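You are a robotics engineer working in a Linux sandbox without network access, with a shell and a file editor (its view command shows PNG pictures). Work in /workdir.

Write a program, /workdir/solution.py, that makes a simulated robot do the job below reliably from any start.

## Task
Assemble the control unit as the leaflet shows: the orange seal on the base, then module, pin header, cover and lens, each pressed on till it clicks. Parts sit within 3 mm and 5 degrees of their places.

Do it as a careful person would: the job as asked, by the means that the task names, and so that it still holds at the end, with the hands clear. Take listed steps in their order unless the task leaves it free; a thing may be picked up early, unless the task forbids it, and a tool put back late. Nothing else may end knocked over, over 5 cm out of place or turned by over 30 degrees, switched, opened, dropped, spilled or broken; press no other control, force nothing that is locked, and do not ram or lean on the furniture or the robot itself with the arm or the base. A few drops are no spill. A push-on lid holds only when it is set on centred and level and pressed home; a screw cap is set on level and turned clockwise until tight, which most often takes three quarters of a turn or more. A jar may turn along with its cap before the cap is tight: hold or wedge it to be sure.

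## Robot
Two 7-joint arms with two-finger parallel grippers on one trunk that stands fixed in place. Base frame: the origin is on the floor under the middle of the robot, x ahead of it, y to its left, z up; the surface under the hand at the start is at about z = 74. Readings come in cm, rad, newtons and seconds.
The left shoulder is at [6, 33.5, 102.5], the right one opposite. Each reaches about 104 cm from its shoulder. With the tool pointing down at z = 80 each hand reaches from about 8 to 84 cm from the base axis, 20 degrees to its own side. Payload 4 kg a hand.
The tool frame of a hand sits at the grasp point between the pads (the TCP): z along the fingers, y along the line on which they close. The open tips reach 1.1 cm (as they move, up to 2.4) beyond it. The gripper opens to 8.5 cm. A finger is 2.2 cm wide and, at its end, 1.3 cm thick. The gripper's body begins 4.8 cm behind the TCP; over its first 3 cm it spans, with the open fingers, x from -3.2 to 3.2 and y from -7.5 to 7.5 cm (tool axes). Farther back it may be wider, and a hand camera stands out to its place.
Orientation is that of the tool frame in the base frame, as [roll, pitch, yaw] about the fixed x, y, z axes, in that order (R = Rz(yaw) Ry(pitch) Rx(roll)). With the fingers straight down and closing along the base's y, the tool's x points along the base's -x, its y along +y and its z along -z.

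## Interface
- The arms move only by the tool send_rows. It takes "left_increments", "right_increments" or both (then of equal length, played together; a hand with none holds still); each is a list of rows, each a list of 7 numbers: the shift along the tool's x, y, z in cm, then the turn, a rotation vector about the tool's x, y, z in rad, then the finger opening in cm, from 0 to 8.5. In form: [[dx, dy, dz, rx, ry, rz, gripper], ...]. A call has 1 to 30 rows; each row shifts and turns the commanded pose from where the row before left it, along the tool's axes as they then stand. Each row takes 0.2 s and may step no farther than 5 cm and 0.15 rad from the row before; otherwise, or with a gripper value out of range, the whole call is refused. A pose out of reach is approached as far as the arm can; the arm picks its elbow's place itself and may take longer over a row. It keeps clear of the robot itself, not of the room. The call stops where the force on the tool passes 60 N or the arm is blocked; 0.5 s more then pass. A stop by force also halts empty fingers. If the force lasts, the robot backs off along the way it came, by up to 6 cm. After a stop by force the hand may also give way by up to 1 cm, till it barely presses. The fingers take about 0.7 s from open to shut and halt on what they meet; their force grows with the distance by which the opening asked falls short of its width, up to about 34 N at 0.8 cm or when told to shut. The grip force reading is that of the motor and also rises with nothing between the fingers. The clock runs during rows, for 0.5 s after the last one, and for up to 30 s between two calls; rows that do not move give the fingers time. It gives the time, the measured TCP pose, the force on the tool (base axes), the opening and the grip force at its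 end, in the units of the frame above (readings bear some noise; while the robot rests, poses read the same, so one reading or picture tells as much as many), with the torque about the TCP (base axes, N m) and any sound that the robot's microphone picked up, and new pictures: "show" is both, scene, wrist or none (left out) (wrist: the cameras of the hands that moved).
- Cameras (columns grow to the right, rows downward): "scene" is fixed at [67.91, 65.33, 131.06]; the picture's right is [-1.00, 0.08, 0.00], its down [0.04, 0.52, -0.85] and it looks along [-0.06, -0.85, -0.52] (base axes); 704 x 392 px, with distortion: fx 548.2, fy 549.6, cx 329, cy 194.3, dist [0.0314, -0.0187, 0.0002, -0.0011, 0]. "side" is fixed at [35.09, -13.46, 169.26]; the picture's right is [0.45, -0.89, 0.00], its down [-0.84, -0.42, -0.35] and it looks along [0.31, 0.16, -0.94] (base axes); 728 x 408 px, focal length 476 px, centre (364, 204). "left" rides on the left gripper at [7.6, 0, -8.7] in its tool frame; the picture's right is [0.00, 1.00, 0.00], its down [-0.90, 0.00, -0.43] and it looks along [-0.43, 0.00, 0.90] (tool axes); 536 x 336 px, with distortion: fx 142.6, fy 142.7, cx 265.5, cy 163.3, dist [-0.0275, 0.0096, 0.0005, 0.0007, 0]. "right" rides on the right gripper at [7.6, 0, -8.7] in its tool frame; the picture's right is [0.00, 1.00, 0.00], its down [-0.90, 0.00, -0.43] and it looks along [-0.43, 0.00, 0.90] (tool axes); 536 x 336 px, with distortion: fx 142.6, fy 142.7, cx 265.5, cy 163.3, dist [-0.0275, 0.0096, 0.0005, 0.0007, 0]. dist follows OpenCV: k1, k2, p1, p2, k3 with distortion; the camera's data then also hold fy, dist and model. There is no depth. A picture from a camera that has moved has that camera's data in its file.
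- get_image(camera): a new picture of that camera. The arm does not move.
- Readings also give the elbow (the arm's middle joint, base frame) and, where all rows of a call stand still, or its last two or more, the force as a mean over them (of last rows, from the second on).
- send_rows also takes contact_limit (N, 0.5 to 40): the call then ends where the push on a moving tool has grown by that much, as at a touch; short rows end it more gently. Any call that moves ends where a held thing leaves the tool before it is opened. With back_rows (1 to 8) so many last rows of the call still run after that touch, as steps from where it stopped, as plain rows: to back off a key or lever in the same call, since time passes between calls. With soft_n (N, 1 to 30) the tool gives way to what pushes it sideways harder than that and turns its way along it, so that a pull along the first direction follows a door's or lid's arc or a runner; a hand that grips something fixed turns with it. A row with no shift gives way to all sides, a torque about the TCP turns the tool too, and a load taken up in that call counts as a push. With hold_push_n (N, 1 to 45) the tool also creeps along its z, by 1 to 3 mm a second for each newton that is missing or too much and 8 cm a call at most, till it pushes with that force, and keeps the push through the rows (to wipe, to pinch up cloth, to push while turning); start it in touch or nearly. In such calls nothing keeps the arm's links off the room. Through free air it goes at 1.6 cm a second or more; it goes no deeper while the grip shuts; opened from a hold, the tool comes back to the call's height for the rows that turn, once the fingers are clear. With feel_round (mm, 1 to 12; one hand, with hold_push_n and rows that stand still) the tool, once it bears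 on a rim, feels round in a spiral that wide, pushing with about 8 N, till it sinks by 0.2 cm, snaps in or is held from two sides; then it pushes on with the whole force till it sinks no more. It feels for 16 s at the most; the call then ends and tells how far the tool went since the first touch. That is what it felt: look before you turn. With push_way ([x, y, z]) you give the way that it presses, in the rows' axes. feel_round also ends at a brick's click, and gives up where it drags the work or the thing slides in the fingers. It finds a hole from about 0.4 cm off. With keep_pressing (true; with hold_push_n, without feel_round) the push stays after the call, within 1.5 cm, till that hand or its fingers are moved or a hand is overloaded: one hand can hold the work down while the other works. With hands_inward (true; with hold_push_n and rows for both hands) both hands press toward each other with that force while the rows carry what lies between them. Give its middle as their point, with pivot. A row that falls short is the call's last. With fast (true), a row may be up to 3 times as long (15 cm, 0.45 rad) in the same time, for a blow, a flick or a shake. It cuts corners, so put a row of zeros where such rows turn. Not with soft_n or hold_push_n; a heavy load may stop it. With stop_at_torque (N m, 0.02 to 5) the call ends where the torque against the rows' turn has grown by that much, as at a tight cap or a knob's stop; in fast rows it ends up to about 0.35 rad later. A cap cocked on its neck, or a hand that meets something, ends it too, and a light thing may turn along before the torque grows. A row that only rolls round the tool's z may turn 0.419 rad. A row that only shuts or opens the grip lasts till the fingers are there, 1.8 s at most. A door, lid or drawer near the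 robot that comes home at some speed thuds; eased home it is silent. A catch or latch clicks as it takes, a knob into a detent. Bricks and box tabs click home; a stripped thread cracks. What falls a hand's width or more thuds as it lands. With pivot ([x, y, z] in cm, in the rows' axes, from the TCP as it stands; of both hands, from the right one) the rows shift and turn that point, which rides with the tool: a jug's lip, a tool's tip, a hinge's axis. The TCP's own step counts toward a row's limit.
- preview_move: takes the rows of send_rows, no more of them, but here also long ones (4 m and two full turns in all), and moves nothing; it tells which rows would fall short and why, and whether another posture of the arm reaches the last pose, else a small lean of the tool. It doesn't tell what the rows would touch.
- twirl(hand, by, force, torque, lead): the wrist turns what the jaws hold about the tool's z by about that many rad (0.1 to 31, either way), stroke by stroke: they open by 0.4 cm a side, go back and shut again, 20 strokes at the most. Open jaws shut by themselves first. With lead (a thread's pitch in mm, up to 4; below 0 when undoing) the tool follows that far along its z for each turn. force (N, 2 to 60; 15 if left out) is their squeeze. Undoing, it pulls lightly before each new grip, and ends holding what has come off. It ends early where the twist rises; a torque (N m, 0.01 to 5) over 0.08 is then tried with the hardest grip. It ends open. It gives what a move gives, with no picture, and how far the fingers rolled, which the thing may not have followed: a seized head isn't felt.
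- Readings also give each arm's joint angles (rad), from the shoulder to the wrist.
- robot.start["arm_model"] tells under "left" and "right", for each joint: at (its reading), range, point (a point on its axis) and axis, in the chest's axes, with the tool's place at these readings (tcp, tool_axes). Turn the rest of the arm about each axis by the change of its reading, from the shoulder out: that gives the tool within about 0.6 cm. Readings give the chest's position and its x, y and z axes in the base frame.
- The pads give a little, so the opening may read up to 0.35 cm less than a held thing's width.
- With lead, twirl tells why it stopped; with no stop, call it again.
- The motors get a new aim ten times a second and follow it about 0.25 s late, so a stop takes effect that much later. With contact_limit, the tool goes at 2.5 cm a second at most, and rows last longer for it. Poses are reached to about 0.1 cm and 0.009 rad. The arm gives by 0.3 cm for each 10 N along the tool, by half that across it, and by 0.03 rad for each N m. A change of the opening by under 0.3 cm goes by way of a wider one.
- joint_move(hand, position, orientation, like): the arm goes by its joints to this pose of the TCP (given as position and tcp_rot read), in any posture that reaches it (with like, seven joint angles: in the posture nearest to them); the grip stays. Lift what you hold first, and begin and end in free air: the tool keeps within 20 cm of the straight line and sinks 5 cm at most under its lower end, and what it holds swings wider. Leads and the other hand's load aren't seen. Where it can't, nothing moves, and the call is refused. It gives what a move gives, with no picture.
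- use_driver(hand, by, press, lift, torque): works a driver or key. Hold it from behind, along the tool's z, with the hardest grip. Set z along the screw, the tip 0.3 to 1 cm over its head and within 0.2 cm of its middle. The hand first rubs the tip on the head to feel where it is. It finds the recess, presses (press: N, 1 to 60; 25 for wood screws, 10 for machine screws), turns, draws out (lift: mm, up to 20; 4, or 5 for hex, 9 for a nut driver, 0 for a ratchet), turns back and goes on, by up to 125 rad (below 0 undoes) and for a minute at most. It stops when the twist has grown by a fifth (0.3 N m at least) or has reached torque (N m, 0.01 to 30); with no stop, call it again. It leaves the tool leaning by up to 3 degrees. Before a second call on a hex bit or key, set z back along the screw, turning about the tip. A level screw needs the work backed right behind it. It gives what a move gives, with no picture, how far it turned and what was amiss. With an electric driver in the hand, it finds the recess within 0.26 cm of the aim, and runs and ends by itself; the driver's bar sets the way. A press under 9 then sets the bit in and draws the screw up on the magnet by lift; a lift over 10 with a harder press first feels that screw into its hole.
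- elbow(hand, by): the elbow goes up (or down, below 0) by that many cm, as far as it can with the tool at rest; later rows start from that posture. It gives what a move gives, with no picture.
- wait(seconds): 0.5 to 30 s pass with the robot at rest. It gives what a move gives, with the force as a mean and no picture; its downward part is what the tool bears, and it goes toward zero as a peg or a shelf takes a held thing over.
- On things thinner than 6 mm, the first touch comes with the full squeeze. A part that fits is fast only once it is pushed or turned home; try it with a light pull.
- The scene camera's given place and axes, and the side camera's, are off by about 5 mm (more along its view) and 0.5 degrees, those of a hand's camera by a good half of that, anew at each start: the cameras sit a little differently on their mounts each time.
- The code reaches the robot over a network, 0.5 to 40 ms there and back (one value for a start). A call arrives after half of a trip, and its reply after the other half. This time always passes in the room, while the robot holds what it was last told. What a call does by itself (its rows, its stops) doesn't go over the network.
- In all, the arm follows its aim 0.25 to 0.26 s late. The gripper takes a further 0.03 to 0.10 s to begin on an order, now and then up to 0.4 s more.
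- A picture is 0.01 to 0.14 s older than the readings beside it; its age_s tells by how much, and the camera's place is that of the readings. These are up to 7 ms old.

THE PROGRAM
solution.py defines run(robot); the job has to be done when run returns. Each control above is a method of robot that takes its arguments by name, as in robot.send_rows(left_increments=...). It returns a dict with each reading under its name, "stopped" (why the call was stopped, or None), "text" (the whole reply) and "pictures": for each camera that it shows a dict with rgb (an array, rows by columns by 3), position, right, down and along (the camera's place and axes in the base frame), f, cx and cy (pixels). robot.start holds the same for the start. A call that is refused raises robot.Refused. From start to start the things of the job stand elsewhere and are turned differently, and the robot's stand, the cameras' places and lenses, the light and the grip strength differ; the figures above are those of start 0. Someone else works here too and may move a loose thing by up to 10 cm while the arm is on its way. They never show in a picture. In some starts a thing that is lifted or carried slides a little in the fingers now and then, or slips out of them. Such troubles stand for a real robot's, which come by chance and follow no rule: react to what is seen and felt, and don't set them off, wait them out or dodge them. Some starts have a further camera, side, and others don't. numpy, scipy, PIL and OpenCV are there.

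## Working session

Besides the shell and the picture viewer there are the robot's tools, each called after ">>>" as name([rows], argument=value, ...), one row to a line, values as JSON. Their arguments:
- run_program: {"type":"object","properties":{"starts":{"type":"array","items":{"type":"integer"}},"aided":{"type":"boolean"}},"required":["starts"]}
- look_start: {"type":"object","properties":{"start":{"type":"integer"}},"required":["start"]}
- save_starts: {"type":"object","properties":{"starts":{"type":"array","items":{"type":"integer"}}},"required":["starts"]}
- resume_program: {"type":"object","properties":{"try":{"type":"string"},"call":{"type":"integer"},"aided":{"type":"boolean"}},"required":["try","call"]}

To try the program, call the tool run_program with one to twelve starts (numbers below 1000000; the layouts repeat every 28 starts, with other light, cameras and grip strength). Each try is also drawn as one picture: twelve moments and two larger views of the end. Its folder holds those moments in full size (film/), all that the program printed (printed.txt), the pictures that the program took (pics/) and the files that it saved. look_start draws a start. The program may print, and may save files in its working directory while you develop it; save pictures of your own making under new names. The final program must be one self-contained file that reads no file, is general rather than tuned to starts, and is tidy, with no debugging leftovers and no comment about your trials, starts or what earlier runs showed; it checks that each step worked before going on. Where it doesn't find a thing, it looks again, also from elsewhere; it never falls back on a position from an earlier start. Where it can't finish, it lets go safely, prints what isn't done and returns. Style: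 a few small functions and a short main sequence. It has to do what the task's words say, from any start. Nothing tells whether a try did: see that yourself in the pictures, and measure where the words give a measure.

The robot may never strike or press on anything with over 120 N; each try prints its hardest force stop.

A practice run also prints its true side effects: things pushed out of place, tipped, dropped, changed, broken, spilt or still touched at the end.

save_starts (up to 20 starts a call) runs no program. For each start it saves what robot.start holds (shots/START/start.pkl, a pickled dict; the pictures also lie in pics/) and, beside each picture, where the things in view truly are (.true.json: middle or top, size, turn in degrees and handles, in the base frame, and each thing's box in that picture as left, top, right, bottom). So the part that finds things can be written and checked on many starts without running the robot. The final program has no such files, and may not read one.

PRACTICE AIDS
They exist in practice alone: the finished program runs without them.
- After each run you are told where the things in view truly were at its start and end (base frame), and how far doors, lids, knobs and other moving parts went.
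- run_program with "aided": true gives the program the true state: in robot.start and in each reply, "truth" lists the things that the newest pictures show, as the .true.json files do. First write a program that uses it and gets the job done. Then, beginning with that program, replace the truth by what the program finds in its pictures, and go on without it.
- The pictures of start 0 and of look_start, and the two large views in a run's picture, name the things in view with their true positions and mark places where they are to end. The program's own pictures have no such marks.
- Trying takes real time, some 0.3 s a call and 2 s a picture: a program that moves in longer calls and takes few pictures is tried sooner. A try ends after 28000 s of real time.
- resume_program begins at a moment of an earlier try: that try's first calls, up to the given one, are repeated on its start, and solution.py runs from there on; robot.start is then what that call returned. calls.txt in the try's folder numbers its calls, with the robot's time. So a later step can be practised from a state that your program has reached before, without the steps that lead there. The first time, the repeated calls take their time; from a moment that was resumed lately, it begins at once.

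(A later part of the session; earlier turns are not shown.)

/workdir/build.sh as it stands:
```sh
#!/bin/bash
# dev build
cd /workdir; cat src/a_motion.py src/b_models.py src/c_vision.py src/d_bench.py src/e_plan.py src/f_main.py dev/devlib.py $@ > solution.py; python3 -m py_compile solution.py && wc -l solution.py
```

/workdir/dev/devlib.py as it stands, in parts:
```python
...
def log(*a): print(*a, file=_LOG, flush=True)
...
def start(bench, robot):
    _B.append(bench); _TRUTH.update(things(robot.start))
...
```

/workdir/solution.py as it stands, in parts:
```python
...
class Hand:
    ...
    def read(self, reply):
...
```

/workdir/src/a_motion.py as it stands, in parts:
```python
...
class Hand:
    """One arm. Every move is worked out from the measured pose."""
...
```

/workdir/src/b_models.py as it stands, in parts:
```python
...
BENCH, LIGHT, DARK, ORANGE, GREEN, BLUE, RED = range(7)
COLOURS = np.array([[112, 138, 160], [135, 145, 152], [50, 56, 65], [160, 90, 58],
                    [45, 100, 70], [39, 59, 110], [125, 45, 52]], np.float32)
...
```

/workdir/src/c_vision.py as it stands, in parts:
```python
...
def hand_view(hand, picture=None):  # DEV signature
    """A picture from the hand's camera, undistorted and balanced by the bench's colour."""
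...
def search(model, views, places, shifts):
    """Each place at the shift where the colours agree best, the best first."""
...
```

>>> run_program(starts=[4000,4001,4002,4003,4004,4005,4006,4007,4008,4009,4010,4011], aided=true)

```text
start 4000: the program ran to its end; ended at 1231 s after 733 calls; force stops 0; side effects: none; picture: runs/043_start4000/film.png
truly, at the start (base frame, cm): housing base middle [61.6, -21.9, 74.7], turned -86.0 degrees; frame seal middle [54.2, 2.2, 74.2], turned -43.0 degrees; driver module middle [47.7, 23.7, 75.2], turned 134.0 degrees; pin header middle [66.1, 15.9, 76.4], turned -87.0 degrees; housing cover middle [67.8, -0.9, 75.5], turned 33.0 degrees; signal lens middle [64.2, -10.6, 74.8], turned -60.0 degrees; seal rest middle [52.4, 25.3, 74.5], turned -121.0 degrees; lens stand middle [69.5, -14.0, 74.6], turned -90.0 degrees; header stand middle [68.3, 14.8, 74.6], turned -121.0 degrees
truly, at the end (base frame, cm): housing base middle [61.4, -22.3, 74.7], turned -85.0 degrees; frame seal middle [61.5, -22.3, 74.7], turned 96.0 degrees; driver module middle [61.3, -21.1, 76.0], turned -85.0 degrees; pin header middle [61.7, -25.0, 76.8], turned -85.0 degrees; housing cover middle [61.4, -22.3, 76.4], turned -85.0 degrees; signal lens middle [61.3, -20.8, 78.2], turned -145.0 degrees; seal rest middle [52.4, 25.3, 74.5], turned -121.0 degrees; brass stem middle [68.5, -85.5, 77.3], turned -90.0 degrees
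Trying again: the seal has slipped out of the fingers.
Trying again: the fingers missed the seal.
Trying again: the seal has slipped out of the fingers.
Trying again: the module has slipped out of the fingers.
Trying again: the module has slipped out of the fingers.
Trying again: the cover has slipped out of the fingers.
The control unit is assembled.

start 4001: the program ran to its end; ended at 722 s after 464 calls; force stops 0; side effects: none; picture: runs/043_start4001/film.png
truly, at the start (base frame, cm): housing base middle [56.1, -8.8, 74.7], turned -84.0 degrees; frame seal middle [65.9, 11.5, 74.2], turned 87.0 degrees; driver module middle [62.6, 35.5, 74.8], turned -158.0 degrees; pin header middle [58.3, 5.7, 75.8], turned -64.0 degrees; housing cover middle [63.8, -23.5, 75.5], turned 96.0 degrees; signal lens middle [74.6, 8.4, 74.8], turned -176.0 degrees; lens stand middle [74.5, -14.0, 74.6], turned -90.0 degrees; seal rest middle [61.5, 23.0, 74.5], turned -90.0 degrees
truly, at the end (base frame, cm): housing base middle [50.7, -1.1, 74.7], turned -88.0 degrees; frame seal middle [50.7, -1.1, 74.7], turned 92.0 degrees; driver module middle [50.7, 0.1, 76.0], turned -88.0 degrees; pin header middle [50.8, -3.8, 76.8], turned -87.0 degrees; housing cover middle [50.7, -1.1, 76.4], turned -88.0 degrees; signal lens middle [50.7, 0.4, 78.2], turned -115.0 degrees; seal rest middle [61.5, 23.0, 74.5], turned -90.0 degrees
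The control unit is assembled.

start 4002: the program ran to its end; ended at 578 s after 405 calls; force stops 0; side effects: none; picture: runs/043_start4002/film.png
truly, at the start (base frame, cm): housing base middle [73.5, -13.8, 74.7], turned 33.0 degrees; frame seal middle [65.8, 31.2, 74.2], turned 139.0 degrees; driver module middle [56.3, 1.4, 74.8], turned -131.0 degrees; pin header middle [82.0, 5.7, 75.8], turned 143.0 degrees; housing cover middle [64.0, -32.7, 75.5], turned -94.0 degrees; signal lens middle [75.9, -5.0, 74.8], turned -84.0 degrees; seal rest middle [61.5, 13.0, 74.5], turned -90.0 degrees; header stand middle [73.5, 14.0, 74.6], turned -90.0 degrees
truly, at the end (base frame, cm): housing base middle [73.6, -14.0, 74.7], turned 33.0 degrees; frame seal middle [73.6, -14.1, 74.7], turned 33.0 degrees; driver module middle [72.6, -14.7, 76.0], turned 33.0 degrees; pin header middle [75.9, -12.5, 76.8], turned 34.0 degrees; housing cover middle [73.6, -14.0, 76.4], turned 33.0 degrees; signal lens middle [72.4, -14.8, 78.2], turned -168.0 degrees
The control unit is assembled.

start 4003: the program ran to its end; ended at 563 s after 347 calls; force stops 0; side effects: none; picture: runs/043_start4003/film.png
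truly, at the start (base frame, cm): housing base middle [47.0, -24.6, 74.7], turned 177.0 degrees; frame seal middle [48.0, 12.0, 75.0], turned 78.0 degrees; driver module middle [71.0, 22.4, 74.8], turned 53.0 degrees; pin header middle [60.6, -15.7, 75.8], turned 46.0 degrees; housing cover middle [44.8, -11.9, 75.5], turned 147.0 degrees; signal lens middle [66.6, -2.5, 74.8], turned 168.0 degrees; seal rest middle [51.5, 13.0, 74.5], turned -90.0 degrees; header stand middle [63.5, 14.0, 74.6], turned -90.0 degrees; lens stand middle [64.5, -24.0, 74.6], turned -90.0 degrees
truly, at the end (base frame, cm): housing base middle [47.3, -24.7, 74.7], turned 177.0 degrees; frame seal middle [47.3, -24.7, 74.7], turned -3.0 degrees; driver module middle [48.5, -24.8, 76.0], turned 178.0 degrees; pin header middle [44.6, -24.6, 76.8], turned -3.0 degrees; housing cover middle [47.3, -24.7, 76.4], turned 177.0 degrees; signal lens middle [48.8, -24.8, 78.2], turned 104.0 degrees; lens stand middle [64.5, -24.0, 74.6], turned -90.0 degrees
The control unit is assembled.

start 4004: the program ran to its end; ended at 555 s after 365 calls; force stops 0; side effects: none; picture: runs/043_start4004/film.png
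truly, at the start (base frame, cm): housing base middle [56.0, -11.0, 74.7], turned -93.0 degrees; frame seal middle [50.5, 2.8, 74.2], turned 130.0 degrees; driver module middle [65.2, 2.8, 74.8], turned 156.0 degrees; pin header middle [60.0, 15.6, 76.8], turned 126.0 degrees; housing cover middle [71.9, -7.7, 75.5], turned 113.0 degrees; signal lens middle [49.1, -7.5, 74.8], turned -137.0 degrees; lens stand middle [69.5, -24.0, 74.6], turned -90.0 degrees; seal rest middle [56.5, 13.0, 74.5], turned -90.0 degrees; header stand middle [68.5, 14.0, 74.6], turned -90.0 degrees
truly, at the end (base frame, cm): housing base middle [55.4, -10.7, 74.7], turned -94.0 degrees; frame seal middle [55.5, -10.8, 74.7], turned 86.0 degrees; driver module middle [55.5, -9.5, 76.0], turned -94.0 degrees; pin header middle [55.3, -13.4, 76.8], turned -93.0 degrees; housing cover middle [55.4, -10.7, 76.4], turned -93.0 degrees; signal lens middle [55.5, -9.2, 78.2], turned 130.0 degrees
The control unit is assembled.

start 4005: the program ran to its end; ended at 515 s after 396 calls; force stops 0; side effects: none; picture: runs/043_start4005/film.png
truly, at the start (base frame, cm): housing base middle [56.8, -9.0, 74.7], turned -112.0 degrees; frame seal middle [59.3, 22.5, 74.9], turned -87.0 degrees; driver module middle [63.3, 4.7, 74.8], turned -54.0 degrees; pin header middle [73.2, 2.5, 75.8], turned -35.0 degrees; housing cover middle [48.2, 7.1, 75.5], turned -139.0 degrees; signal lens middle [68.4, -5.3, 74.8], turned 40.0 degrees; seal rest middle [55.7, 24.7, 74.5], turned -96.0 degrees; header stand middle [68.5, 24.0, 74.6], turned -90.0 degrees; lens stand middle [69.5, -14.0, 74.6], turned -90.0 degrees
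truly, at the end (base frame, cm): housing base middle [56.3, -9.2, 74.7], turned -113.0 degrees; frame seal middle [56.3, -9.3, 74.7], turned -113.0 degrees; driver module middle [56.7, -8.1, 76.0], turned -113.0 degrees; pin header middle [55.2, -11.7, 76.8], turned -113.0 degrees; housing cover middle [56.3, -9.2, 76.4], turned -113.0 degrees; signal lens middle [56.9, -7.9, 78.2], turned -16.0 degrees; seal rest middle [55.7, 24.7, 74.5], turned -96.0 degrees; header stand middle [68.5, 24.0, 74.6], turned -90.0 degrees
Trying again: the seal has slipped out of the fingers.
The control unit is assembled.

start 4006: the program ran to its end; ended at 621 s after 403 calls; force stops 0; side effects: none; picture: runs/043_start4006/film.png
truly, at the start (base frame, cm): housing base middle [48.8, 6.2, 74.7], turned 42.0 degrees; frame seal middle [67.8, 26.2, 74.5], turned 86.0 degrees; driver module middle [65.3, 16.2, 75.0], turned -89.0 degrees; pin header middle [53.9, -9.1, 75.8], turned -119.0 degrees; housing cover middle [67.6, -30.9, 75.5], turned 52.0 degrees; signal lens middle [66.3, -12.0, 74.8], turned -106.0 degrees; seal rest middle [51.5, 18.0, 74.5], turned -90.0 degrees; header stand middle [62.1, 24.3, 74.6], turned -81.0 degrees; lens stand middle [64.5, -19.0, 74.6], turned -90.0 degrees; control unit leaflet middle [86.6, -11.4, 87.3], turned -95.0 degrees
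truly, at the end (base frame, cm): housing base middle [48.6, 6.5, 74.7], turned 41.0 degrees; frame seal middle [48.6, 6.5, 74.7], turned 41.0 degrees; driver module middle [47.7, 5.7, 76.0], turned 41.0 degrees; pin header middle [50.6, 8.2, 76.8], turned -139.0 degrees; housing cover middle [48.6, 6.5, 76.4], turned 41.0 degrees; signal lens middle [47.5, 5.5, 78.2], turned -83.0 degrees; header stand middle [62.1, 24.3, 74.6], turned -81.0 degrees; seal rest middle [51.5, 18.0, 74.5], turned -90.0 degrees
The control unit is assembled.

start 4007: the program ran to its end; ended at 1403 s after 919 calls; force stops 0; side effects: none; picture: runs/043_start4007/film.png
truly, at the start (base frame, cm): housing base middle [45.8, -23.9, 74.7], turned 1.0 degrees; frame seal middle [49.8, 25.7, 74.2], turned 60.0 degrees; driver module middle [49.0, 2.2, 74.8], turned -27.0 degrees; pin header middle [50.4, -4.5, 75.8], turned -6.0 degrees; housing cover middle [57.8, -11.4, 75.5], turned 158.0 degrees; signal lens middle [69.7, -25.7, 74.8], turned 97.0 degrees; seal rest middle [51.5, 13.0, 74.5], turned -90.0 degrees; lens stand middle [64.5, -24.0, 74.6], turned -90.0 degrees; header stand middle [63.5, 14.0, 74.6], turned -90.0 degrees
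truly, at the end (base frame, cm): housing base middle [45.6, -23.5, 74.7], turned 1.0 degrees; frame seal middle [45.6, -23.5, 74.7], turned -179.0 degrees; driver module middle [44.4, -23.5, 76.0], turned 1.0 degrees; pin header middle [48.3, -23.4, 76.8], turned 1.0 degrees; housing cover middle [45.6, -23.5, 76.4], turned 1.0 degrees; signal lens middle [44.1, -23.5, 78.2], turned 81.0 degrees; lens stand middle [64.5, -24.0, 74.6], turned -90.0 degrees
Trying again: the seal has slipped out of the fingers.
Trying again: the seal has slipped out of the fingers.
Trying again: the seal has slipped out of the fingers.
Trying again: the seal has slipped out of the fingers.
Trying again: the fingers missed the seal.
Trying again: the seal has slipped out of the fingers.
Trying again: the fingers missed the seal.
Trying again: the fingers missed the seal.
Trying again: the module has slipped out of the fingers.
Trying again: the module has slipped out of the fingers.
The control unit is assembled.

start 4008: the program ran to its end; ended at 442 s after 320 calls; force stops 0; side effects: none; picture: runs/043_start4008/film.png
truly, at the start (base frame, cm): housing base middle [71.0, -6.4, 74.7], turned -118.0 degrees; frame seal middle [57.7, 26.0, 74.2], turned -121.0 degrees; driver module middle [72.2, 5.0, 75.3], turned -10.0 degrees; pin header middle [58.2, -1.5, 75.8], turned 111.0 degrees; housing cover middle [54.5, -28.5, 75.5], turned -47.0 degrees; signal lens middle [57.8, -17.1, 74.8], turned -1.0 degrees; seal rest middle [56.5, 8.0, 74.5], turned -90.0 degrees; header stand middle [68.5, 9.0, 74.6], turned -90.0 degrees; lens stand middle [69.5, -29.0, 74.6], turned -90.0 degrees
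truly, at the end (base frame, cm): housing base middle [71.4, -6.5, 74.7], turned -118.0 degrees; frame seal middle [71.4, -6.4, 74.7], turned -117.0 degrees; driver module middle [71.9, -5.4, 76.0], turned -118.0 degrees; pin header middle [70.1, -8.8, 76.8], turned 62.0 degrees; housing cover middle [71.4, -6.5, 76.4], turned -118.0 degrees; signal lens middle [72.1, -5.1, 78.2], turned 29.0 degrees; lens stand middle [69.5, -29.0, 74.6], turned -90.0 degrees
The control unit is assembled.

start 4009: the program ran to its end; ended at 925 s after 573 calls; force stops 0; side effects: none; picture: runs/043_start4009/film.png
truly, at the start (base frame, cm): housing base middle [49.5, -6.7, 74.7], turned -93.0 degrees; frame seal middle [65.2, 20.4, 74.9], turned 131.0 degrees; driver module middle [64.3, -0.2, 74.8], turned 85.0 degrees; pin header middle [73.3, -5.3, 75.8], turned 83.0 degrees; housing cover middle [55.4, -29.9, 75.5], turned -94.0 degrees; signal lens middle [59.7, -1.7, 74.8], turned 159.0 degrees; seal rest middle [56.5, 18.0, 74.5], turned -90.0 degrees; lens stand middle [69.5, -19.0, 74.6], turned -90.0 degrees; header stand middle [71.0, 16.5, 74.6], turned -81.0 degrees
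truly, at the end (base frame, cm): housing base middle [49.4, -6.7, 74.7], turned -93.0 degrees; frame seal middle [49.4, -6.7, 74.7], turned 87.0 degrees; driver module middle [49.4, -5.5, 76.0], turned -93.0 degrees; pin header middle [49.2, -9.4, 76.8], turned -93.0 degrees; housing cover middle [49.4, -6.7, 76.4], turned -93.0 degrees; signal lens middle [49.4, -5.2, 78.2], turned -160.0 degrees; seal rest middle [56.5, 18.0, 74.5], turned -90.0 degrees
Trying again: the seal has slipped out of the fingers.
Trying again: the seal has slipped out of the fingers.
Trying again: the module has slipped out of the fingers.
The control unit is assembled.

start 4010: the program ran to its end; ended at 871 s after 582 calls; force stops 0; side effects: none; picture: runs/043_start4010/film.png
truly, at the start (base frame, cm): housing base middle [57.9, -5.2, 74.7], turned 177.0 degrees; frame seal middle [58.7, 23.6, 74.2], turned 163.0 degrees; driver module middle [49.3, 11.3, 74.8], turned 91.0 degrees; pin header middle [67.7, -13.2, 75.8], turned -87.0 degrees; housing cover middle [75.3, -4.2, 75.5], turned -133.0 degrees; signal lens middle [54.0, -16.3, 74.8], turned -62.0 degrees; seal rest middle [56.5, 13.0, 74.5], turned -90.0 degrees; lens stand middle [69.5, -24.0, 74.6], turned -90.0 degrees; header stand middle [68.5, 14.0, 74.6], turned -90.0 degrees
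truly, at the end (base frame, cm): housing base middle [58.3, -5.5, 74.7], turned 177.0 degrees; frame seal middle [58.3, -5.5, 74.7], turned -3.0 degrees; driver module middle [59.5, -5.6, 76.0], turned 178.0 degrees; pin header middle [55.6, -5.4, 76.8], turned 177.0 degrees; housing cover middle [58.3, -5.5, 76.4], turned 176.0 degrees; signal lens middle [59.8, -5.6, 78.2], turned 97.0 degrees
Trying again: the module has slipped out of the fingers.
Trying again: the header has slipped out of the fingers.
Trying again: the header has slipped out of the fingers.
The control unit is assembled.

start 4011: the program ran to its end; ended at 529 s after 349 calls; force stops 0; side effects: none; picture: runs/043_start4011/film.png
truly, at the start (base frame, cm): housing base middle [54.6, 8.3, 74.7], turned -11.0 degrees; frame seal middle [69.1, 2.8, 74.2], turned -127.0 degrees; driver module middle [49.3, 18.9, 74.8], turned -135.0 degrees; pin header middle [61.4, -6.9, 75.8], turned 123.0 degrees; housing cover middle [51.4, -18.8, 75.5], turned 37.0 degrees; signal lens middle [59.6, -1.1, 74.8], turned 87.0 degrees; seal rest middle [56.5, 18.0, 74.5], turned -90.0 degrees; header stand middle [68.5, 19.0, 74.6], turned -90.0 degrees; lens stand middle [69.5, -19.0, 74.6], turned -90.0 degrees
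truly, at the end (base frame, cm): housing base middle [54.5, 8.7, 74.7], turned -12.0 degrees; frame seal middle [54.5, 8.7, 74.7], turned -12.0 degrees; driver module middle [53.4, 9.0, 76.0], turned -12.0 degrees; pin header middle [57.2, 8.2, 76.8], turned 168.0 degrees; housing cover middle [54.5, 8.7, 76.4], turned -12.0 degrees; signal lens middle [53.1, 9.0, 78.2], turned 62.0 degrees; seal rest middle [56.5, 18.0, 74.5], turned -90.0 degrees
The control unit is assembled.
```

```bash
cd /workdir; grep -h levels runs/043_*/log.txt | cut -c1-90; grep -c "truly off" runs/043_*/log.txt | tr '\n' ' '; echo; grep -h "truly off" runs/043_*/log.txt | python3 -c "
import sys,re,numpy as np
v=np.array([[float(x) for x in re.search(r'\[(.*?)\]',l).group(1).split()] for l in sys.stdin]);print(len(v),np.percentile(np.hypot(*v.T),[50,90,100]))"; grep -v "touch$\|^locate  base\|^sits" runs/043_start4007/log.txt | cut -c1-150 | head -70; grep -h "stopped\|out of reach" runs/043_*/log.txt | grep -v "touch$\|left the tool\|pushed" | cut -c1-200 | head
```

```text
levels [np.float32(152.0), np.float32(255.0)] ['left']
levels [np.float32(255.0), np.float32(161.0)] ['right']
levels [np.float32(255.0), np.float32(175.0)] ['right']
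levels [np.float32(171.0), np.float32(255.0)] ['left']
levels [np.float32(164.0), np.float32(255.0)] ['left']
levels [np.float32(169.0), np.float32(255.0)] ['left']
levels [np.float32(255.0), np.float32(166.0)] ['right']
levels [np.float32(149.99998), np.float32(255.0)] ['left']
levels [np.float32(255.0), np.float32(187.0)] ['right']
levels [np.float32(255.0), np.float32(106.0)] ['right']
levels [np.float32(160.0), np.float32(255.0)] ['left']
levels [np.float32(255.0), np.float32(165.0)] ['right']
runs/043_start4000/log.txt:5 runs/043_start4001/log.txt:5 runs/043_start4002/log.txt:5 runs/043_start4003/log.txt:5 runs/043_start4004/log.txt:5 runs/043_start4005/log.txt:7 runs/043_start4006/log.txt:5 runs/043_start4007/log.txt:6 runs/043_start4008/log.txt:5 runs/043_start4009/log.txt:7 runs/043_start4010/log.txt:5 runs/043_start4011/log.txt:5 
65 [0.14035669 0.21634875 0.32202484]
levels [np.float32(149.99998), np.float32(255.0)] ['left']
felt left [58.  0. 74.] 74.009 [-0.6 -0.3  0.3] [-0.03 -0.02 -0.  ]
locate  seal   l #14 at [49.79 25.8  74.21] yaw 61 tilt 0.1 share [0.92 0.92 0.92] | err [-0.01  0.1   0.01] yaw 1 true tilt 0
PLAN seal cost 0.17 left width 5.8 hold [0.   0.   1.99] lean 0/0 roll -1.2/-1.0 direct True  [69s real]
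hover   seal   l #15 at [49.79 25.8  74.21] yaw 61 tilt 0.1 share [0.92 0.92 0.92 0.94] | err [-0.01  0.1   0.01] yaw 1 true tilt 0
  took 5.75 [0.03 0.   0.02] [-0.6  0.1 -0.6] 9.9
    > left 111s [50.55  1.09 83.14] stopped in row 20 (left hand): the held thing left the tool
SETBACK the seal has slipped out of the fingers
    moved frame seal [49.8, 25.7, 74.2] -> [49.7, 1.8, 74.2] -41.0 0
locate  seal   l #21 at [49.74  1.89 74.21] yaw 139 tilt 0.5 share [0.82 0.82 0.82] | err [0.04 0.09 0.01] yaw -0 true tilt 0
PLAN seal cost 0.11 right width 5.8 hold [0.   0.   1.99] lean 0/0 roll 1.7/-0.2 direct True  [123s real]
  took 5.75 [ 0.    0.04 -0.04] [-0.8 -0.4  2.7] 9.9
    > right 196s [ 47.84 -11.02  82.45] stopped in row 14 (right hand): the held thing left the tool
SETBACK the seal has slipped out of the fingers
    moved frame seal [49.7, 1.8, 74.2] -> [47.5, -10.0, 74.2] -106.0 0
locate  seal   l #30 at [47.55 -9.86 74.23] yaw 75 tilt 0.8 share [0.86 0.91 0.9 ] | err [0.05 0.14 0.03] yaw 1 true tilt 0
PLAN seal cost 0.11 right width 5.8 hold [0.   0.   1.99] lean 0/0 roll 0.8/-0.2 direct True  [192s real]
  took 5.77 [-0.04  0.03 -0.06] [-0.5  0.1  0.1] 10.1
    > right 289s [ 45.7  -23.78  82.45] stopped in row 13 (right hand): the held thing left the tool
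SETBACK the seal has slipped out of the fingers
    moved frame seal [47.5, -10.0, 74.2] -> [46.1, -19.4, 75.1] -163.0 14
locate  seal   l #39 at [ 46.16 -19.44  75.58] yaw -164 tilt 30.2 share [0.4  0.05 0.27] | err [ 0.06 -0.04  0.48] yaw -1 true tilt 14
locate  seal   l #42 at [ 46.14 -19.26  75.11] yaw 17 tilt 13.8 share [0.8  0.76 0.82] | err [0.04 0.14 0.01] yaw -0 true tilt 14
PLAN seal cost 0.11 right width 5.8 hold [0.   0.   1.99] lean 14/0 roll -0.2/-0.2 direct True  [281s real]
  took 5.75 [-0.   -0.02 -0.05] [-0.6 -0.4  2.4] 10.8
    > right 394s [ 45.81 -23.62  82.38] stopped in row 6 (right hand): the held thing left the tool
SETBACK the seal has slipped out of the fingers
    moved frame seal [46.1, -19.4, 75.1] -> [45.8, -21.7, 75.0] 175.0 16
locate  seal   l #51 at [ 45.82 -21.62  75.05] yaw -5 tilt 16.4 share [0.7  0.75 0.73] | err [0.02 0.08 0.05] yaw 0 true tilt 16
PLAN seal cost 5.39 left width 5.8 hold [0.   0.   1.99] lean 11/0 roll -0.8/-0.6 direct False  [372s real]
hover   seal   l #58 at [ 45.83 -21.62  75.03] yaw -4 tilt 16.5 share [0.69 0.74 0.73 0.79] | err [0.03 0.08 0.03] yaw 1 true tilt 16
  took 5.32 [ 0.05  0.04 -0.2 ] [0.1 1.3 3.8] 1.5
SETBACK the fingers missed the seal
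locate  seal   l #64 at [ 45.81 -21.07  75.01] yaw -4 tilt 16.6 share [0.81 0.78 0.78] | err [0.01 0.13 0.01] yaw 1 true tilt 16
PLAN seal cost 4.24 left width 0.5 hold [-4.15  0.6   2.48] lean 17/0 roll 0.8/1.5 direct False  [440s real]
hover   seal   l #71 at [ 45.82 -21.06  75.01] yaw -4 tilt 16.6 share [0.8  0.78 0.77 0.77] | err [0.02 0.14 0.01] yaw 1 true tilt 16
  took 0.44 [ 0.04  0.01 -0.03] [-0.1 -0.4 -0.5] 17.9
    > left 574s [ 45.88 -12.41  83.07] stopped in row 7 (left hand): the held thing left the tool
SETBACK the seal has slipped out of the fingers
    moved frame seal [45.8, -21.2, 75.0] -> [45.8, -21.9, 75.0] 179.0 16
locate  seal   l #77 at [ 45.75 -18.46  76.62] yaw -1 tilt 71.7 share [0. 0. 0.] | err [-0.05  3.44  1.62] yaw 0 true tilt 16
locate  seal   l #80 at [ 45.82 -21.75  74.99] yaw -1 tilt 16.5 share [0.77 0.76 0.74] | err [ 0.02  0.15 -0.01] yaw 0 true tilt 16
PLAN seal cost 5.72 left width 5.8 hold [0.   0.   1.99] lean 11/0 roll 2.3/-0.6 direct False  [525s real]
hover   seal   l #87 at [ 45.82 -21.75  75.  ] yaw -1 tilt 16.5 share [0.76 0.76 0.75 0.82] | err [ 0.02  0.15 -0.  ] yaw 0 true tilt 16
  took 5.30 [-0.02 -0.16 -0.23] [-0.5 -0.1  2.6] 2.1
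SETBACK the fingers missed the seal
locate  seal   l #93 at [ 45.85 -21.16  75.  ] yaw 1 tilt 16.7 share [0.8  0.77 0.81] | err [ 0.05  0.14 -0.  ] yaw -0 true tilt 16
PLAN seal cost 5.57 left width 0.5 hold [-4.15 -0.45  2.58] lean 23/6 roll 0.8/-1.7 direct False  [585s real]
hover   seal   l #100 at [ 45.85 -21.15  74.99] yaw 1 tilt 16.7 share [0.8  0.77 0.8  0.69] | err [ 0.05  0.15 -0.01] yaw -0 true tilt 16
  took 0.00 [ 0.16  0.29 -0.1 ] [-4.3  2.4  8.9] 17.1
SETBACK the fingers missed the seal
    moved frame seal [45.8, -21.3, 75.0] -> [45.9, -22.4, 75.3] -166.0 16
locate  seal   l #106 at [ 45.95 -22.32  75.27] yaw 15 tilt 15.9 share [0.71 0.73 0.73] | err [ 0.05  0.08 -0.03] yaw 1 true tilt 16
PLAN seal cost 3.97 left width 5.8 hold [-3.2   0.    1.99] lean 16/0 roll -1.2/-0.6 direct False  [641s real]
hover   seal   l #113 at [ 45.94 -22.32  75.27] yaw 15 tilt 16.1 share [0.72 0.73 0.73 0.75] | err [ 0.04  0.08 -0.03] yaw 1 true tilt 16
  took 5.79 [-0.02 -0.01 -0.03] [0.2 0.  0.1] 9.4
  pushed [0.05 0.   0.02] 2.2 0 None
    moved frame seal [45.9, -22.4, 75.3] -> [58.0, 0.0, 74.2] -180.0 0
locate  seal   l #119 at [58.05  0.1  74.2 ] yaw 0 tilt 0.0 share [0.91 0.92 0.93] | err [ 0.05  0.1  -0.  ] yaw 0 true tilt 0
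PLAN seal cost 0.11 right width 5.8 hold [0.   0.   1.99] lean 0/0 roll -0.6/-0.2 direct True  [691s real]
  took 5.75 [-0.01 -0.03  0.01] [-0.1 -0.2  0.7] 10.3
  truly off [-0.1  0.1] slid -0.02 tilt 0 yaw 0
  pushed [-0.07  0.03 -0.03] 1.5 0 stopped in row 4 (right hand): the force on the tool changed by as much as was asked; the commanded pose now lies o
    moved frame seal [45.8, -23.9, 76.6] -> [45.8, -23.9, 74.7] -180.0 0
locate  module l #129 at [49.03  2.34 74.84] yaw -26 tilt 6.8 share [0.77 0.76 0.76] | err [0.03 0.14 0.03] yaw 1 true tilt 8
PLAN module cost 0.00 left width 3.2 hold [0.   0.   2.89] lean 8/0 roll -0.2/-1.0 direct True  [762s real]
hover   module l #130 at [49.04  2.35 74.84] yaw -26 tilt 7.4 share [0.77 0.74 0.74 0.74] | err [0.04 0.15 0.03] yaw 1 true tilt 8
  took 3.24 [-0.02  0.03 -0.02] [-0.2  0.1 -0.1] 10.3
    > left 1022s [48.79  2.2  82.15] stopped in row 3 (left hand): the held thing left the tool
SETBACK the module has slipped out of the fingers
    > left 678s [44.27 21.87 87.24] left hand out of reach, approached as far as the arm can: row 13 (row 13: joint 4 at its end (1 is at the shoulder); short by 3.0 cm and 0.122 rad)
```

```bash
cd /workdir; cat dev/slips.py; python3 - <<'E'
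import glob,re,numpy as np,collections
rows=collections.defaultdict(lambda:[0,0]);per={}
for f in sorted(glob.glob('runs/02[267]_*/log.txt')+glob.glob('runs/034_*/log.txt')+glob.glob('runs/04*/log.txt')):
    part=None;F=[];n=0
    for l in open(f):
        if l.startswith('PLAN'): part=l.split()[1]
        if l.startswith('  took'):
            g=float(l.split()[-1]);key=(part,min(int(g//6),4)*6);rows[key][0]+=1;F.append(g)
        if 'slipped' in l and l.startswith('SETBACK'): rows[key][1]+=1;n+=1
    if F: per[f]=(np.median(F),n)
for k in sorted(rows): print(k,rows[k])
v=np.array(list(per.values()));
for lo,hi in((0,12),(12,16),(16,20),(20,24),(24,50)):
    m=(v[:,0]>=lo)&(v[:,0]<hi);print(lo,hi,m.sum(),v[m,1].astype(int))
E
```

```text
import re,glob,sys
for f in sorted(sum((glob.glob(f'/workdir/runs/{p}*/log.txt') for p in sys.argv[1:]),[])):
    L=[re.sub(r'\[ +','[',re.sub(' +',' ',l)) for l in open(f)]
    for i,l in enumerate(L):
        if m:=re.match(r'SETBACK the (\w+) has slipped',l):
            if any('SCENARIO drop' in x for x in L[i-3:i]): continue
            j=max(k for k in range(i) if L[k].startswith(' took'))
            stage='hover' if any('truly off' in x for x in L[j:i]) else 'looked' if any('locate base' in x for x in L[j:i]) else 'carry'
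            at=re.search(r'(\[.*?\])',L[i-1]) if '>' in L[i-1][:4] else None
            mv=next((x for x in L[i:i+8] if x.startswith(' moved') and m[1] in x),'').strip()
            print(f.split('/')[3][:3],f.split('/')[3][9:],m[1],stage,at[1] if at else '',mv.split(' ',3)[-1].replace(',',''))
('cover', 6) [5, 1]
('cover', 12) [25, 2]
('cover', 18) [19, 1]
('cover', 24) [5, 0]
('header', 6) [6, 0]
('header', 12) [26, 4]
('header', 18) [14, 0]
('header', 24) [11, 0]
('lens', 0) [3, 1]
('lens', 6) [26, 17]
('lens', 12) [63, 34]
('lens', 18) [19, 4]
('lens', 24) [3, 0]
('module', 6) [6, 4]
('module', 12) [30, 4]
('module', 18) [19, 3]
('module', 24) [6, 0]
('seal', 0) [4, 0]
('seal', 6) [16, 7]
('seal', 12) [42, 14]
('seal', 18) [23, 9]
('seal', 24) [7, 1]
0 12 8 [5 5 2 5 0 5 7 3]
12 16 26 [5 2 5 5 5 4 4 2 0 0 2 1 0 0 3 1 0 3 0 4 0 1 0 0 3 0]
16 20 13 [3 0 0 0 2 1 3 0 0 0 0 0 0]
20 24 11 [4 0 1 0 1 1 0 2 1 0 5]
24 50 4 [0 0 0 0]
```

```bash
cd /workdir; for d in $(ls -d runs/0*_start* | awk -F_ '!s[$1]++'); do echo -n "$d: "; grep -h "SQUEEZE *=\|squeeze" $d/solution.py | head -2 | cut -c1-140 | tr '\n' '|'; echo; done; ls old; grep -rn -i "squeeze" dev/*.py | cut -c1-160 | head -20
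```

```text
runs/003_start0: 
runs/004_start0: 
runs/005_start0: 
runs/006_start0: 
runs/007_start20: 
runs/008_start7: 
runs/009_start7: 
runs/010_start13: 
runs/011_start0: 
runs/012_start7: 
runs/013_start0: 
runs/014_start0: 
runs/015_start0: 
runs/016_start0: SQUEEZE = .55               # how much less than a part's width the fingers are asked for|
runs/017_start2: SQUEEZE = .55               # how much less than a part's width the fingers are asked for|
runs/018_start5: SQUEEZE = .55               # how much less than a part's width the fingers are asked for|
runs/019_start1: SQUEEZE = .55               # how much less than a part's width the fingers are asked for|
runs/020_start1: SQUEEZE = .55               # how much less than a part's width the fingers are asked for|
runs/021_start11: SQUEEZE = .55               # how much less than a part's width the fingers are asked for|
runs/022_start10: SQUEEZE = .55               # how much less than a part's width the fingers are asked for|
runs/023_start10: SQUEEZE = .55               # how much less than a part's width the fingers are asked for|
runs/024_start10: SQUEEZE = .55               # how much less than a part's width the fingers are asked for|
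runs/025_start1000: SQUEEZE = .55               # how much less than a part's width the fingers are asked for|
runs/026_start1011: SQUEEZE = .55               # how much less than a part's width the fingers are asked for|
runs/027_start1023: SQUEEZE = .55               # how much less than a part's width the fingers are asked for|
runs/028_start1012: SQUEEZE = .55               # how much less than a part's width the fingers are asked for|
runs/029_start2000: SQUEEZE = .55               # how much less than a part's width the fingers are asked for|
runs/031_start2002: SQUEEZE = .55               # how much less than a part's width the fingers are asked for|
runs/032_start2002: SQUEEZE = .55               # how much less than a part's width the fingers are asked for|
runs/034_start108008: SQUEEZE = .55               # how much less than a part's width the fingers are asked for|
runs/035_start3000: SQUEEZE = .55               # how much less than a part's width the fingers are asked for|
runs/036_start3003: SQUEEZE = .55               # how much less than a part's width the fingers are asked for|
runs/042_start1011: SQUEEZE = .55               # how much less than a part's width the fingers are asked for|
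runs/043_start4000: SQUEEZE = .55               # how much less than a part's width the fingers are asked for|
d_plan.py
src1
tidy1.py
tidy2.py
w4
w5
w6
w7
w8
```

```bash
cd /workdir; grep -n "setgrip\|set_grip" runs/0{09,10,11,12,13,14,15}_*/solution.py 2>/dev/null | awk -F: '!s[$3]++' | cut -c1-220 | head -40; python3 dev/slips.py 026 027 034 042 043 | awk '{print $3,$4}' | sort | uniq -c; python3 dev/slips.py 026 027 034 042 043 | grep lens | head -40
```

```text
runs/009_start7/solution.py:56:    def setgrip(s,w,n=2):
runs/009_start7/solution.py:90:        H.setgrip(w-1.0,5);log(name,'grip',H.opening,H.r[H.side+'_gripper_force'],H.err(p,R),H.f)
runs/009_start7/solution.py:106:        H.move(H.cp+[0,0,0.5]);H.setgrip(w+0.8,4);H.move(H.p+[0,0,7],step=2)
runs/010_start13/solution.py:126:    def set_grip(self, opening):
runs/012_start7/solution.py:669:    hand.set_grip(0)
runs/012_start7/solution.py:677:    hand.set_grip(WIDE)
runs/012_start7/solution.py:892:    hand.set_grip(plan.grip.width + PLAY)
runs/012_start7/solution.py:898:    hand.set_grip(plan.grip.width - 1)
runs/012_start7/solution.py:969:            hand.set_grip(hand.opening + PLAY)
runs/012_start7/solution.py:972:        hand.set_grip(WIDE)
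      4 cover carry
      4 header carry
      4 lens carry
      1 lens looked
      9 module carry
      1 module hover
      1 module looked
     21 seal carry
      5 seal hover
      5 seal looked
026 1013 lens looked [51.54 -4.43 83.47] [55.5 -2.6 81.7] -> [54.5 -3.1 74.8] 30.0 0
026 1016 lens carry [67.01 -9.38 83.4 ] [74.2 -3.9 74.8] -> [69.9 -7.3 74.8] 79.0 0
026 1016 lens carry [59.67 -5.94 84.1 ] [57.9 0.2 74.6] -> [59.0 -4.4 74.7] 105.0 90
027 1026 lens carry  [66.5 -19.9 74.8] -> [68.4 -4.5 74.8] -133.0 0
034 53003 lens carry [52.32 -14.39 83.59] [66.6 -2.5 74.8] -> [53.8 -13.4 74.8] 60.0 0
```

```bash
cd /workdir; grep -l "SCENARIO" runs/*/log.txt | cut -d/ -f2 | cut -d_ -f1 | uniq -c; python3 - <<'E'
import glob,re,numpy as np,collections
rows=collections.defaultdict(lambda:[0,0]);per={}
for f in sorted(glob.glob('runs/0*/log.txt')):
    t=open(f).read()
    if 'SCENARIO' in t or int(f[5:8])<12 or 'took' not in t: continue
    part=None;F=[];n=0
    for l in t.splitlines():
        if l.startswith('PLAN'): part=l.split()[1]
        if l.startswith('  took'):
            try: g=float(l.split()[-1])
            except: continue
            key=(part,min(int(g//6),4)*6);rows[key][0]+=1;F.append(g)
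        if 'slipped' in l and l.startswith('SETBACK') and F: rows[key][1]+=1;n+=1
    if F: per[f]=(np.median(F),n,int(f[5:8]))
for k in sorted(rows): print(k,rows[k])
v=np.array(list(per.values()));
for early in (1,0):
  print('full squeeze' if early else 'squeeze .55')
  for lo,hi in((0,12),(12,16),(16,20),(20,24),(24,50)):
    m=(v[:,0]>=lo)&(v[:,0]<hi)&((v[:,2]<16)==early);print(lo,hi,m.sum(),v[m,1].astype(int))
E
diff <(grep -A12 "^def take" runs/015_start0/solution.py) <(grep -A12 "^def take" runs/016_start0/solution.py); grep -h "took\|SETBACK" runs/01[45]_*/log.txt | cut -c1-80 | head -50
```

```text
     10 019
      4 020
      9 021
     12 022
     12 023
      6 024
     10 029
      7 032
('cover', 6) [5, 1]
('cover', 12) [29, 2]
('cover', 18) [26, 2]
('cover', 24) [8, 0]
('header', 6) [6, 0]
('header', 12) [30, 4]
('header', 18) [19, 0]
('header', 24) [15, 0]
('lens', 6) [9, 1]
('lens', 12) [40, 4]
('lens', 18) [20, 1]
('lens', 24) [5, 0]
('module', 6) [6, 4]
('module', 12) [37, 5]
('module', 18) [25, 3]
('module', 24) [13, 5]
('seal', 0) [4, 0]
('seal', 6) [17, 7]
('seal', 12) [53, 15]
('seal', 18) [31, 13]
('seal', 24) [10, 3]
full squeeze
0 12 0 []
12 16 0 []
16 20 0 []
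20 24 0 []
24 50 0 []
squeeze .55
0 12 5 [0 0 5 7 3]
12 16 22 [0 0 2 0 0 2 1 0 0 3 1 0 0 3 0 4 0 1 0 0 3 0]
16 20 19 [0 0 2 0 0 0 3 0 0 0 2 1 3 0 0 0 0 0 0]
20 24 14 [0 3 4 1 0 1 0 1 1 0 2 1 0 5]
24 50 6 [3 2 0 0 0 0]
7c7
<     if shares[0] < .7 * ENOUGH:
---
>     if shares[0] < ENOUGH:
  took 5.78 [ 0.01  0.01 -0.01] [-0.1  0.8  0. ]
  took 5.77 [-0.04  0.06 -0.01] [0.5 0.4 0.5]
  took 5.77 [ 0.06 -0.    0.05] [ 0.2 -0.6  0.1]
  took 4.79 [-0.04 -0.14 -0.51] [1.3 0.3 5. ]
SETBACK the fingers missed the seal
  took 5.77 [ 0. -0.  0.] [-0.6 -0.3  0. ]
  took 5.77 [ 0.01 -0.03 -0.03] [ 0.3  0.8 -0.2]
SETBACK the seal has slipped out of the fingers
  took 5.78 [-0.01 -0.02 -0.07] [0.3 0.5 1.7]
SETBACK the seal has slipped out of the fingers
  took 5.75 [ 0.02 -0.03  0.  ] [-0.6  0.   0.1]
SETBACK something is in the way to the seal
  took 4.83 [ 0.19 -0.09 -0.5 ] [ 0.4 -0.8  5.4]
SETBACK the fingers missed the seal
  took 5.76 [-0.02 -0.02  0.01] [-0.1 -0.1  0.6]
SETBACK the seal has slipped out of the fingers
  took 5.79 [ 0.04  0.03 -0.01] [ 0.3 -0.7  0.5]
  took 5.77 [ 0.01  0.06 -0.06] [0.2 0.8 0.9]
SETBACK the seal has slipped out of the fingers
  took 4.67 [ 0.03 -0.08 -0.02] [-1.  -0.6  0.4]
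SETBACK the module does not go home
  took 4.63 [ 0.01 -0.01 -0.03] [-0.6 -0.3  0.1]
SETBACK the module does not go home
  took 3.20 [-0.04 -0.04  0.01] [0.3 0.1 0.5]
SETBACK the module does not go home
  took 3.18 [-0.    0.01 -0.  ] [ 0.1 -0.1  0.9]
SETBACK the module does not go home
  took 3.19 [-0.07 -0.01 -0.08] [0.6 0.4 1.8]
SETBACK the module does not go home
  took 3.19 [ 0.04  0.01 -0.05] [1.  0.9 0.9]
SETBACK the module does not go home
  took 3.20 [0.04 0.03 0.01] [-0.7  0.4  0.4]
SETBACK the module does not go home
  took 3.21 [-0.04 -0.01 -0.03] [-0.4  0.2 -0.2]
SETBACK the module does not go home
  took 5.75 [-0.03  0.    0.04] [ 0.   0.5 -0.5]
  took 3.21 [ 0.05 -0.05 -0.1 ] [0.7 0.4 0.4]
SETBACK the module does not go home
  took 4.62 [ 0.03  0.01 -0.02] [-0.8 -0.5  0.5]
  took 2.81 [ 0.05 -0.02 -0.06] [ 0.1 -0.3  1.2]
SETBACK the cover is not to be seen
SETBACK the cover is not to be seen
SETBACK the cover is not to be seen
SETBACK the cover is not to be seen
SETBACK the cover is not to be seen
SETBACK the cover is not to be seen
SETBACK the cover is not to be seen
SETBACK the cover is not to be seen
  took 5.78 [-0.08  0.02  0.04] [ 0.8 -1.3  1.5]
  took 3.20 [-0.03 -0.05  0.09] [-0.5  0.6  0.9]
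```

```bash
cd /workdir; cat > dev/x_bright.py <<'E'

# ---- dev only: both cameras just under the washed-out level
_run = run
def run(robot):
    gain = {}
    for side in ('left', 'right'):
        h = Hand(robot, side); hand_view(h, robot.start['pictures'][side]); gain[side] = 232 / np.max(COLOURS[BENCH] / h.balance)
    class R:
        def __getattr__(s, n): return getattr(robot, n)
        def get_image(s, camera):
            r = robot.get_image(camera=camera)
            r['pictures'][camera]['rgb'] = np.uint8(np.clip(r['pictures'][camera]['rgb'] * gain[camera], 0, 255))
            return r
    _run(R())
E
./build.sh dev/x_bright.py
```

```text
1407 solution.py
```

>>> run_program(starts=[4012,4013,4014,4015,4016,4017], aided=true)

```text
start 4012: the program ran to its end; ended at 691 s after 434 calls; force stops 0; side effects: none; picture: runs/044_start4012/film.png
truly, at the start (base frame, cm): housing base middle [58.6, -24.5, 74.7], turned 10.0 degrees; frame seal middle [60.3, 13.6, 75.1], turned -36.0 degrees; driver module middle [61.3, 28.8, 74.8], turned -139.0 degrees; pin header middle [60.9, -7.8, 75.8], turned -112.0 degrees; housing cover middle [67.5, -5.4, 75.5], turned -99.0 degrees; signal lens middle [74.2, -3.9, 74.8], turned 152.0 degrees; seal rest middle [56.6, 14.5, 74.5], turned -92.0 degrees; header stand middle [73.5, 14.0, 74.6], turned -90.0 degrees; lens stand middle [74.5, -24.0, 74.6], turned -90.0 degrees
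truly, at the end (base frame, cm): housing base middle [59.0, -24.4, 74.7], turned 9.0 degrees; frame seal middle [58.9, -24.4, 74.7], turned 9.0 degrees; driver module middle [57.8, -24.6, 76.0], turned 9.0 degrees; pin header middle [61.6, -24.0, 76.8], turned -171.0 degrees; housing cover middle [59.0, -24.4, 76.4], turned 9.0 degrees; signal lens middle [57.5, -24.6, 78.2], turned 26.0 degrees
Trying again: the lens has slipped out of the fingers.
The control unit is assembled.

start 4013: the program ran to its end; ended at 510 s after 346 calls; force stops 0; side effects: none; picture: runs/044_start4013/film.png
truly, at the start (base frame, cm): housing base middle [52.9, 10.5, 74.7], turned -59.0 degrees; frame seal middle [53.1, 24.8, 74.2], turned -81.0 degrees; driver module middle [64.6, 7.3, 74.8], turned 107.0 degrees; pin header middle [73.0, 40.8, 75.8], turned 112.0 degrees; housing cover middle [77.9, 1.8, 75.5], turned 17.0 degrees; signal lens middle [56.7, -3.8, 74.8], turned -3.0 degrees; seal rest middle [61.5, 28.0, 74.5], turned -90.0 degrees; lens stand middle [74.5, -9.0, 74.6], turned -90.0 degrees; header stand middle [73.5, 29.0, 74.6], turned -90.0 degrees
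truly, at the end (base frame, cm): housing base middle [58.8, 4.0, 74.7], turned -59.0 degrees; frame seal middle [58.8, 4.0, 74.7], turned -59.0 degrees; driver module middle [58.2, 5.0, 76.0], turned -59.0 degrees; pin header middle [60.2, 1.7, 76.8], turned 121.0 degrees; housing cover middle [58.8, 4.0, 76.4], turned -60.0 degrees; signal lens middle [58.1, 5.3, 78.2], turned -76.0 degrees; seal rest middle [61.5, 28.0, 74.5], turned -90.0 degrees; brass stem middle [73.5, -80.5, 77.3], turned -90.0 degrees; header stand middle [73.5, 29.0, 74.6], turned -90.0 degrees
The control unit is assembled.

start 4014: the program ran to its end; ended at 496 s after 359 calls; force stops 0; side effects: none; picture: runs/044_start4014/film.png
truly, at the start (base frame, cm): housing base middle [66.5, -1.0, 74.7], turned 166.0 degrees; frame seal middle [53.0, -8.9, 74.2], turned -48.0 degrees; driver module middle [61.7, 28.5, 74.8], turned -174.0 degrees; pin header middle [58.9, 21.3, 75.8], turned 171.0 degrees; housing cover middle [55.8, -24.2, 75.5], turned 168.0 degrees; signal lens middle [61.8, -35.7, 74.8], turned 137.0 degrees; seal rest middle [56.5, 13.0, 74.5], turned -90.0 degrees; header stand middle [68.5, 14.0, 74.6], turned -90.0 degrees; lens stand middle [69.5, -24.0, 74.6], turned -90.0 degrees
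truly, at the end (base frame, cm): housing base middle [66.5, -0.9, 74.7], turned 166.0 degrees; frame seal middle [66.5, -0.9, 74.7], turned -14.0 degrees; driver module middle [67.7, -1.2, 76.0], turned 166.0 degrees; pin header middle [63.9, -0.2, 76.8], turned 165.0 degrees; housing cover middle [66.5, -0.9, 76.4], turned 166.0 degrees; signal lens middle [68.0, -1.2, 78.2], turned -57.0 degrees
The control unit is assembled.

start 4015: the program ran to its end; ended at 498 s after 366 calls; force stops 0; side effects: none; picture: runs/044_start4015/film.png
truly, at the start (base frame, cm): housing base middle [61.0, 3.6, 74.7], turned -174.0 degrees; frame seal middle [47.7, 7.1, 74.2], turned 118.0 degrees; driver module middle [46.8, 29.6, 74.8], turned -44.0 degrees; pin header middle [69.2, 39.5, 75.8], turned -53.0 degrees; housing cover middle [59.3, -7.0, 75.5], turned 95.0 degrees; signal lens middle [64.1, 15.5, 74.8], turned -63.0 degrees; seal rest middle [56.5, 28.0, 74.5], turned -90.0 degrees; header stand middle [68.5, 29.0, 74.6], turned -90.0 degrees; lens stand middle [69.5, -9.0, 74.6], turned -90.0 degrees
truly, at the end (base frame, cm): housing base middle [60.6, 3.3, 74.7], turned -175.0 degrees; frame seal middle [60.5, 3.3, 74.7], turned 5.0 degrees; driver module middle [61.8, 3.4, 76.0], turned -176.0 degrees; pin header middle [57.9, 3.1, 76.8], turned 5.0 degrees; housing cover middle [60.6, 3.3, 76.4], turned -175.0 degrees; signal lens middle [62.1, 3.4, 78.2], turned 107.0 degrees; seal rest middle [56.5, 28.0, 74.5], turned -90.0 degrees; brass stem middle [68.5, -80.5, 77.3], turned -90.0 degrees; header stand middle [68.5, 29.0, 74.6], turned -90.0 degrees; stem stand middle [65.5, -88.0, 74.9], turned -90.0 degrees
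Trying again: the fingers missed the seal.
The control unit is assembled.

start 4016: the program ran to its end; ended at 457 s after 321 calls; force stops 0; side effects: none; picture: runs/044_start4016/film.png
truly, at the start (base frame, cm): housing base middle [65.7, -7.7, 74.7], turned 5.0 degrees; frame seal middle [62.3, -17.2, 74.2], turned -157.0 degrees; driver module middle [72.1, 12.0, 75.4], turned 32.0 degrees; pin header middle [76.2, 0.1, 75.8], turned -173.0 degrees; housing cover middle [51.0, -2.4, 75.5], turned -140.0 degrees; signal lens middle [62.7, -34.9, 74.8], turned -161.0 degrees; seal rest middle [56.5, 8.0, 74.5], turned -90.0 degrees; header stand middle [68.9, 12.3, 74.6], turned -109.0 degrees; lens stand middle [69.5, -29.0, 74.6], turned -90.0 degrees
truly, at the end (base frame, cm): housing base middle [65.9, -7.8, 74.7], turned 5.0 degrees; frame seal middle [65.9, -7.8, 74.7], turned -175.0 degrees; driver module middle [64.7, -7.9, 76.0], turned 5.0 degrees; pin header middle [68.5, -7.6, 76.8], turned -175.0 degrees; housing cover middle [65.9, -7.8, 76.4], turned 5.0 degrees; signal lens middle [64.4, -7.9, 78.2], turned -167.0 degrees; lens stand middle [69.5, -29.0, 74.6], turned -90.0 degrees
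The control unit is assembled.

start 4017: the program ran to its end; ended at 540 s after 357 calls; force stops 0; side effects: none; picture: runs/044_start4017/film.png
truly, at the start (base frame, cm): housing base middle [57.6, -7.2, 74.7], turned 12.0 degrees; frame seal middle [52.7, -21.2, 74.2], turned 76.0 degrees; driver module middle [70.3, 23.1, 74.8], turned -179.0 degrees; pin header middle [70.0, 1.6, 74.7], turned 93.0 degrees; housing cover middle [60.5, -34.7, 75.5], turned -140.0 degrees; signal lens middle [50.8, 5.8, 74.8], turned -143.0 degrees; seal rest middle [51.5, 13.0, 74.5], turned -90.0 degrees; lens stand middle [64.5, -24.0, 74.6], turned -90.0 degrees; header stand middle [68.3, 11.2, 74.6], turned -84.0 degrees
truly, at the end (base frame, cm): housing base middle [65.5, -10.5, 74.7], turned 15.0 degrees; frame seal middle [65.5, -10.6, 74.7], turned 15.0 degrees; driver module middle [64.4, -10.8, 76.0], turned 15.0 degrees; pin header middle [68.1, -9.8, 76.8], turned -165.0 degrees; housing cover middle [65.5, -10.5, 76.4], turned 15.0 degrees; signal lens middle [64.1, -10.9, 78.2], turned -130.0 degrees; lens stand middle [64.5, -24.0, 74.6], turned -90.0 degrees
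The control unit is assembled.
```

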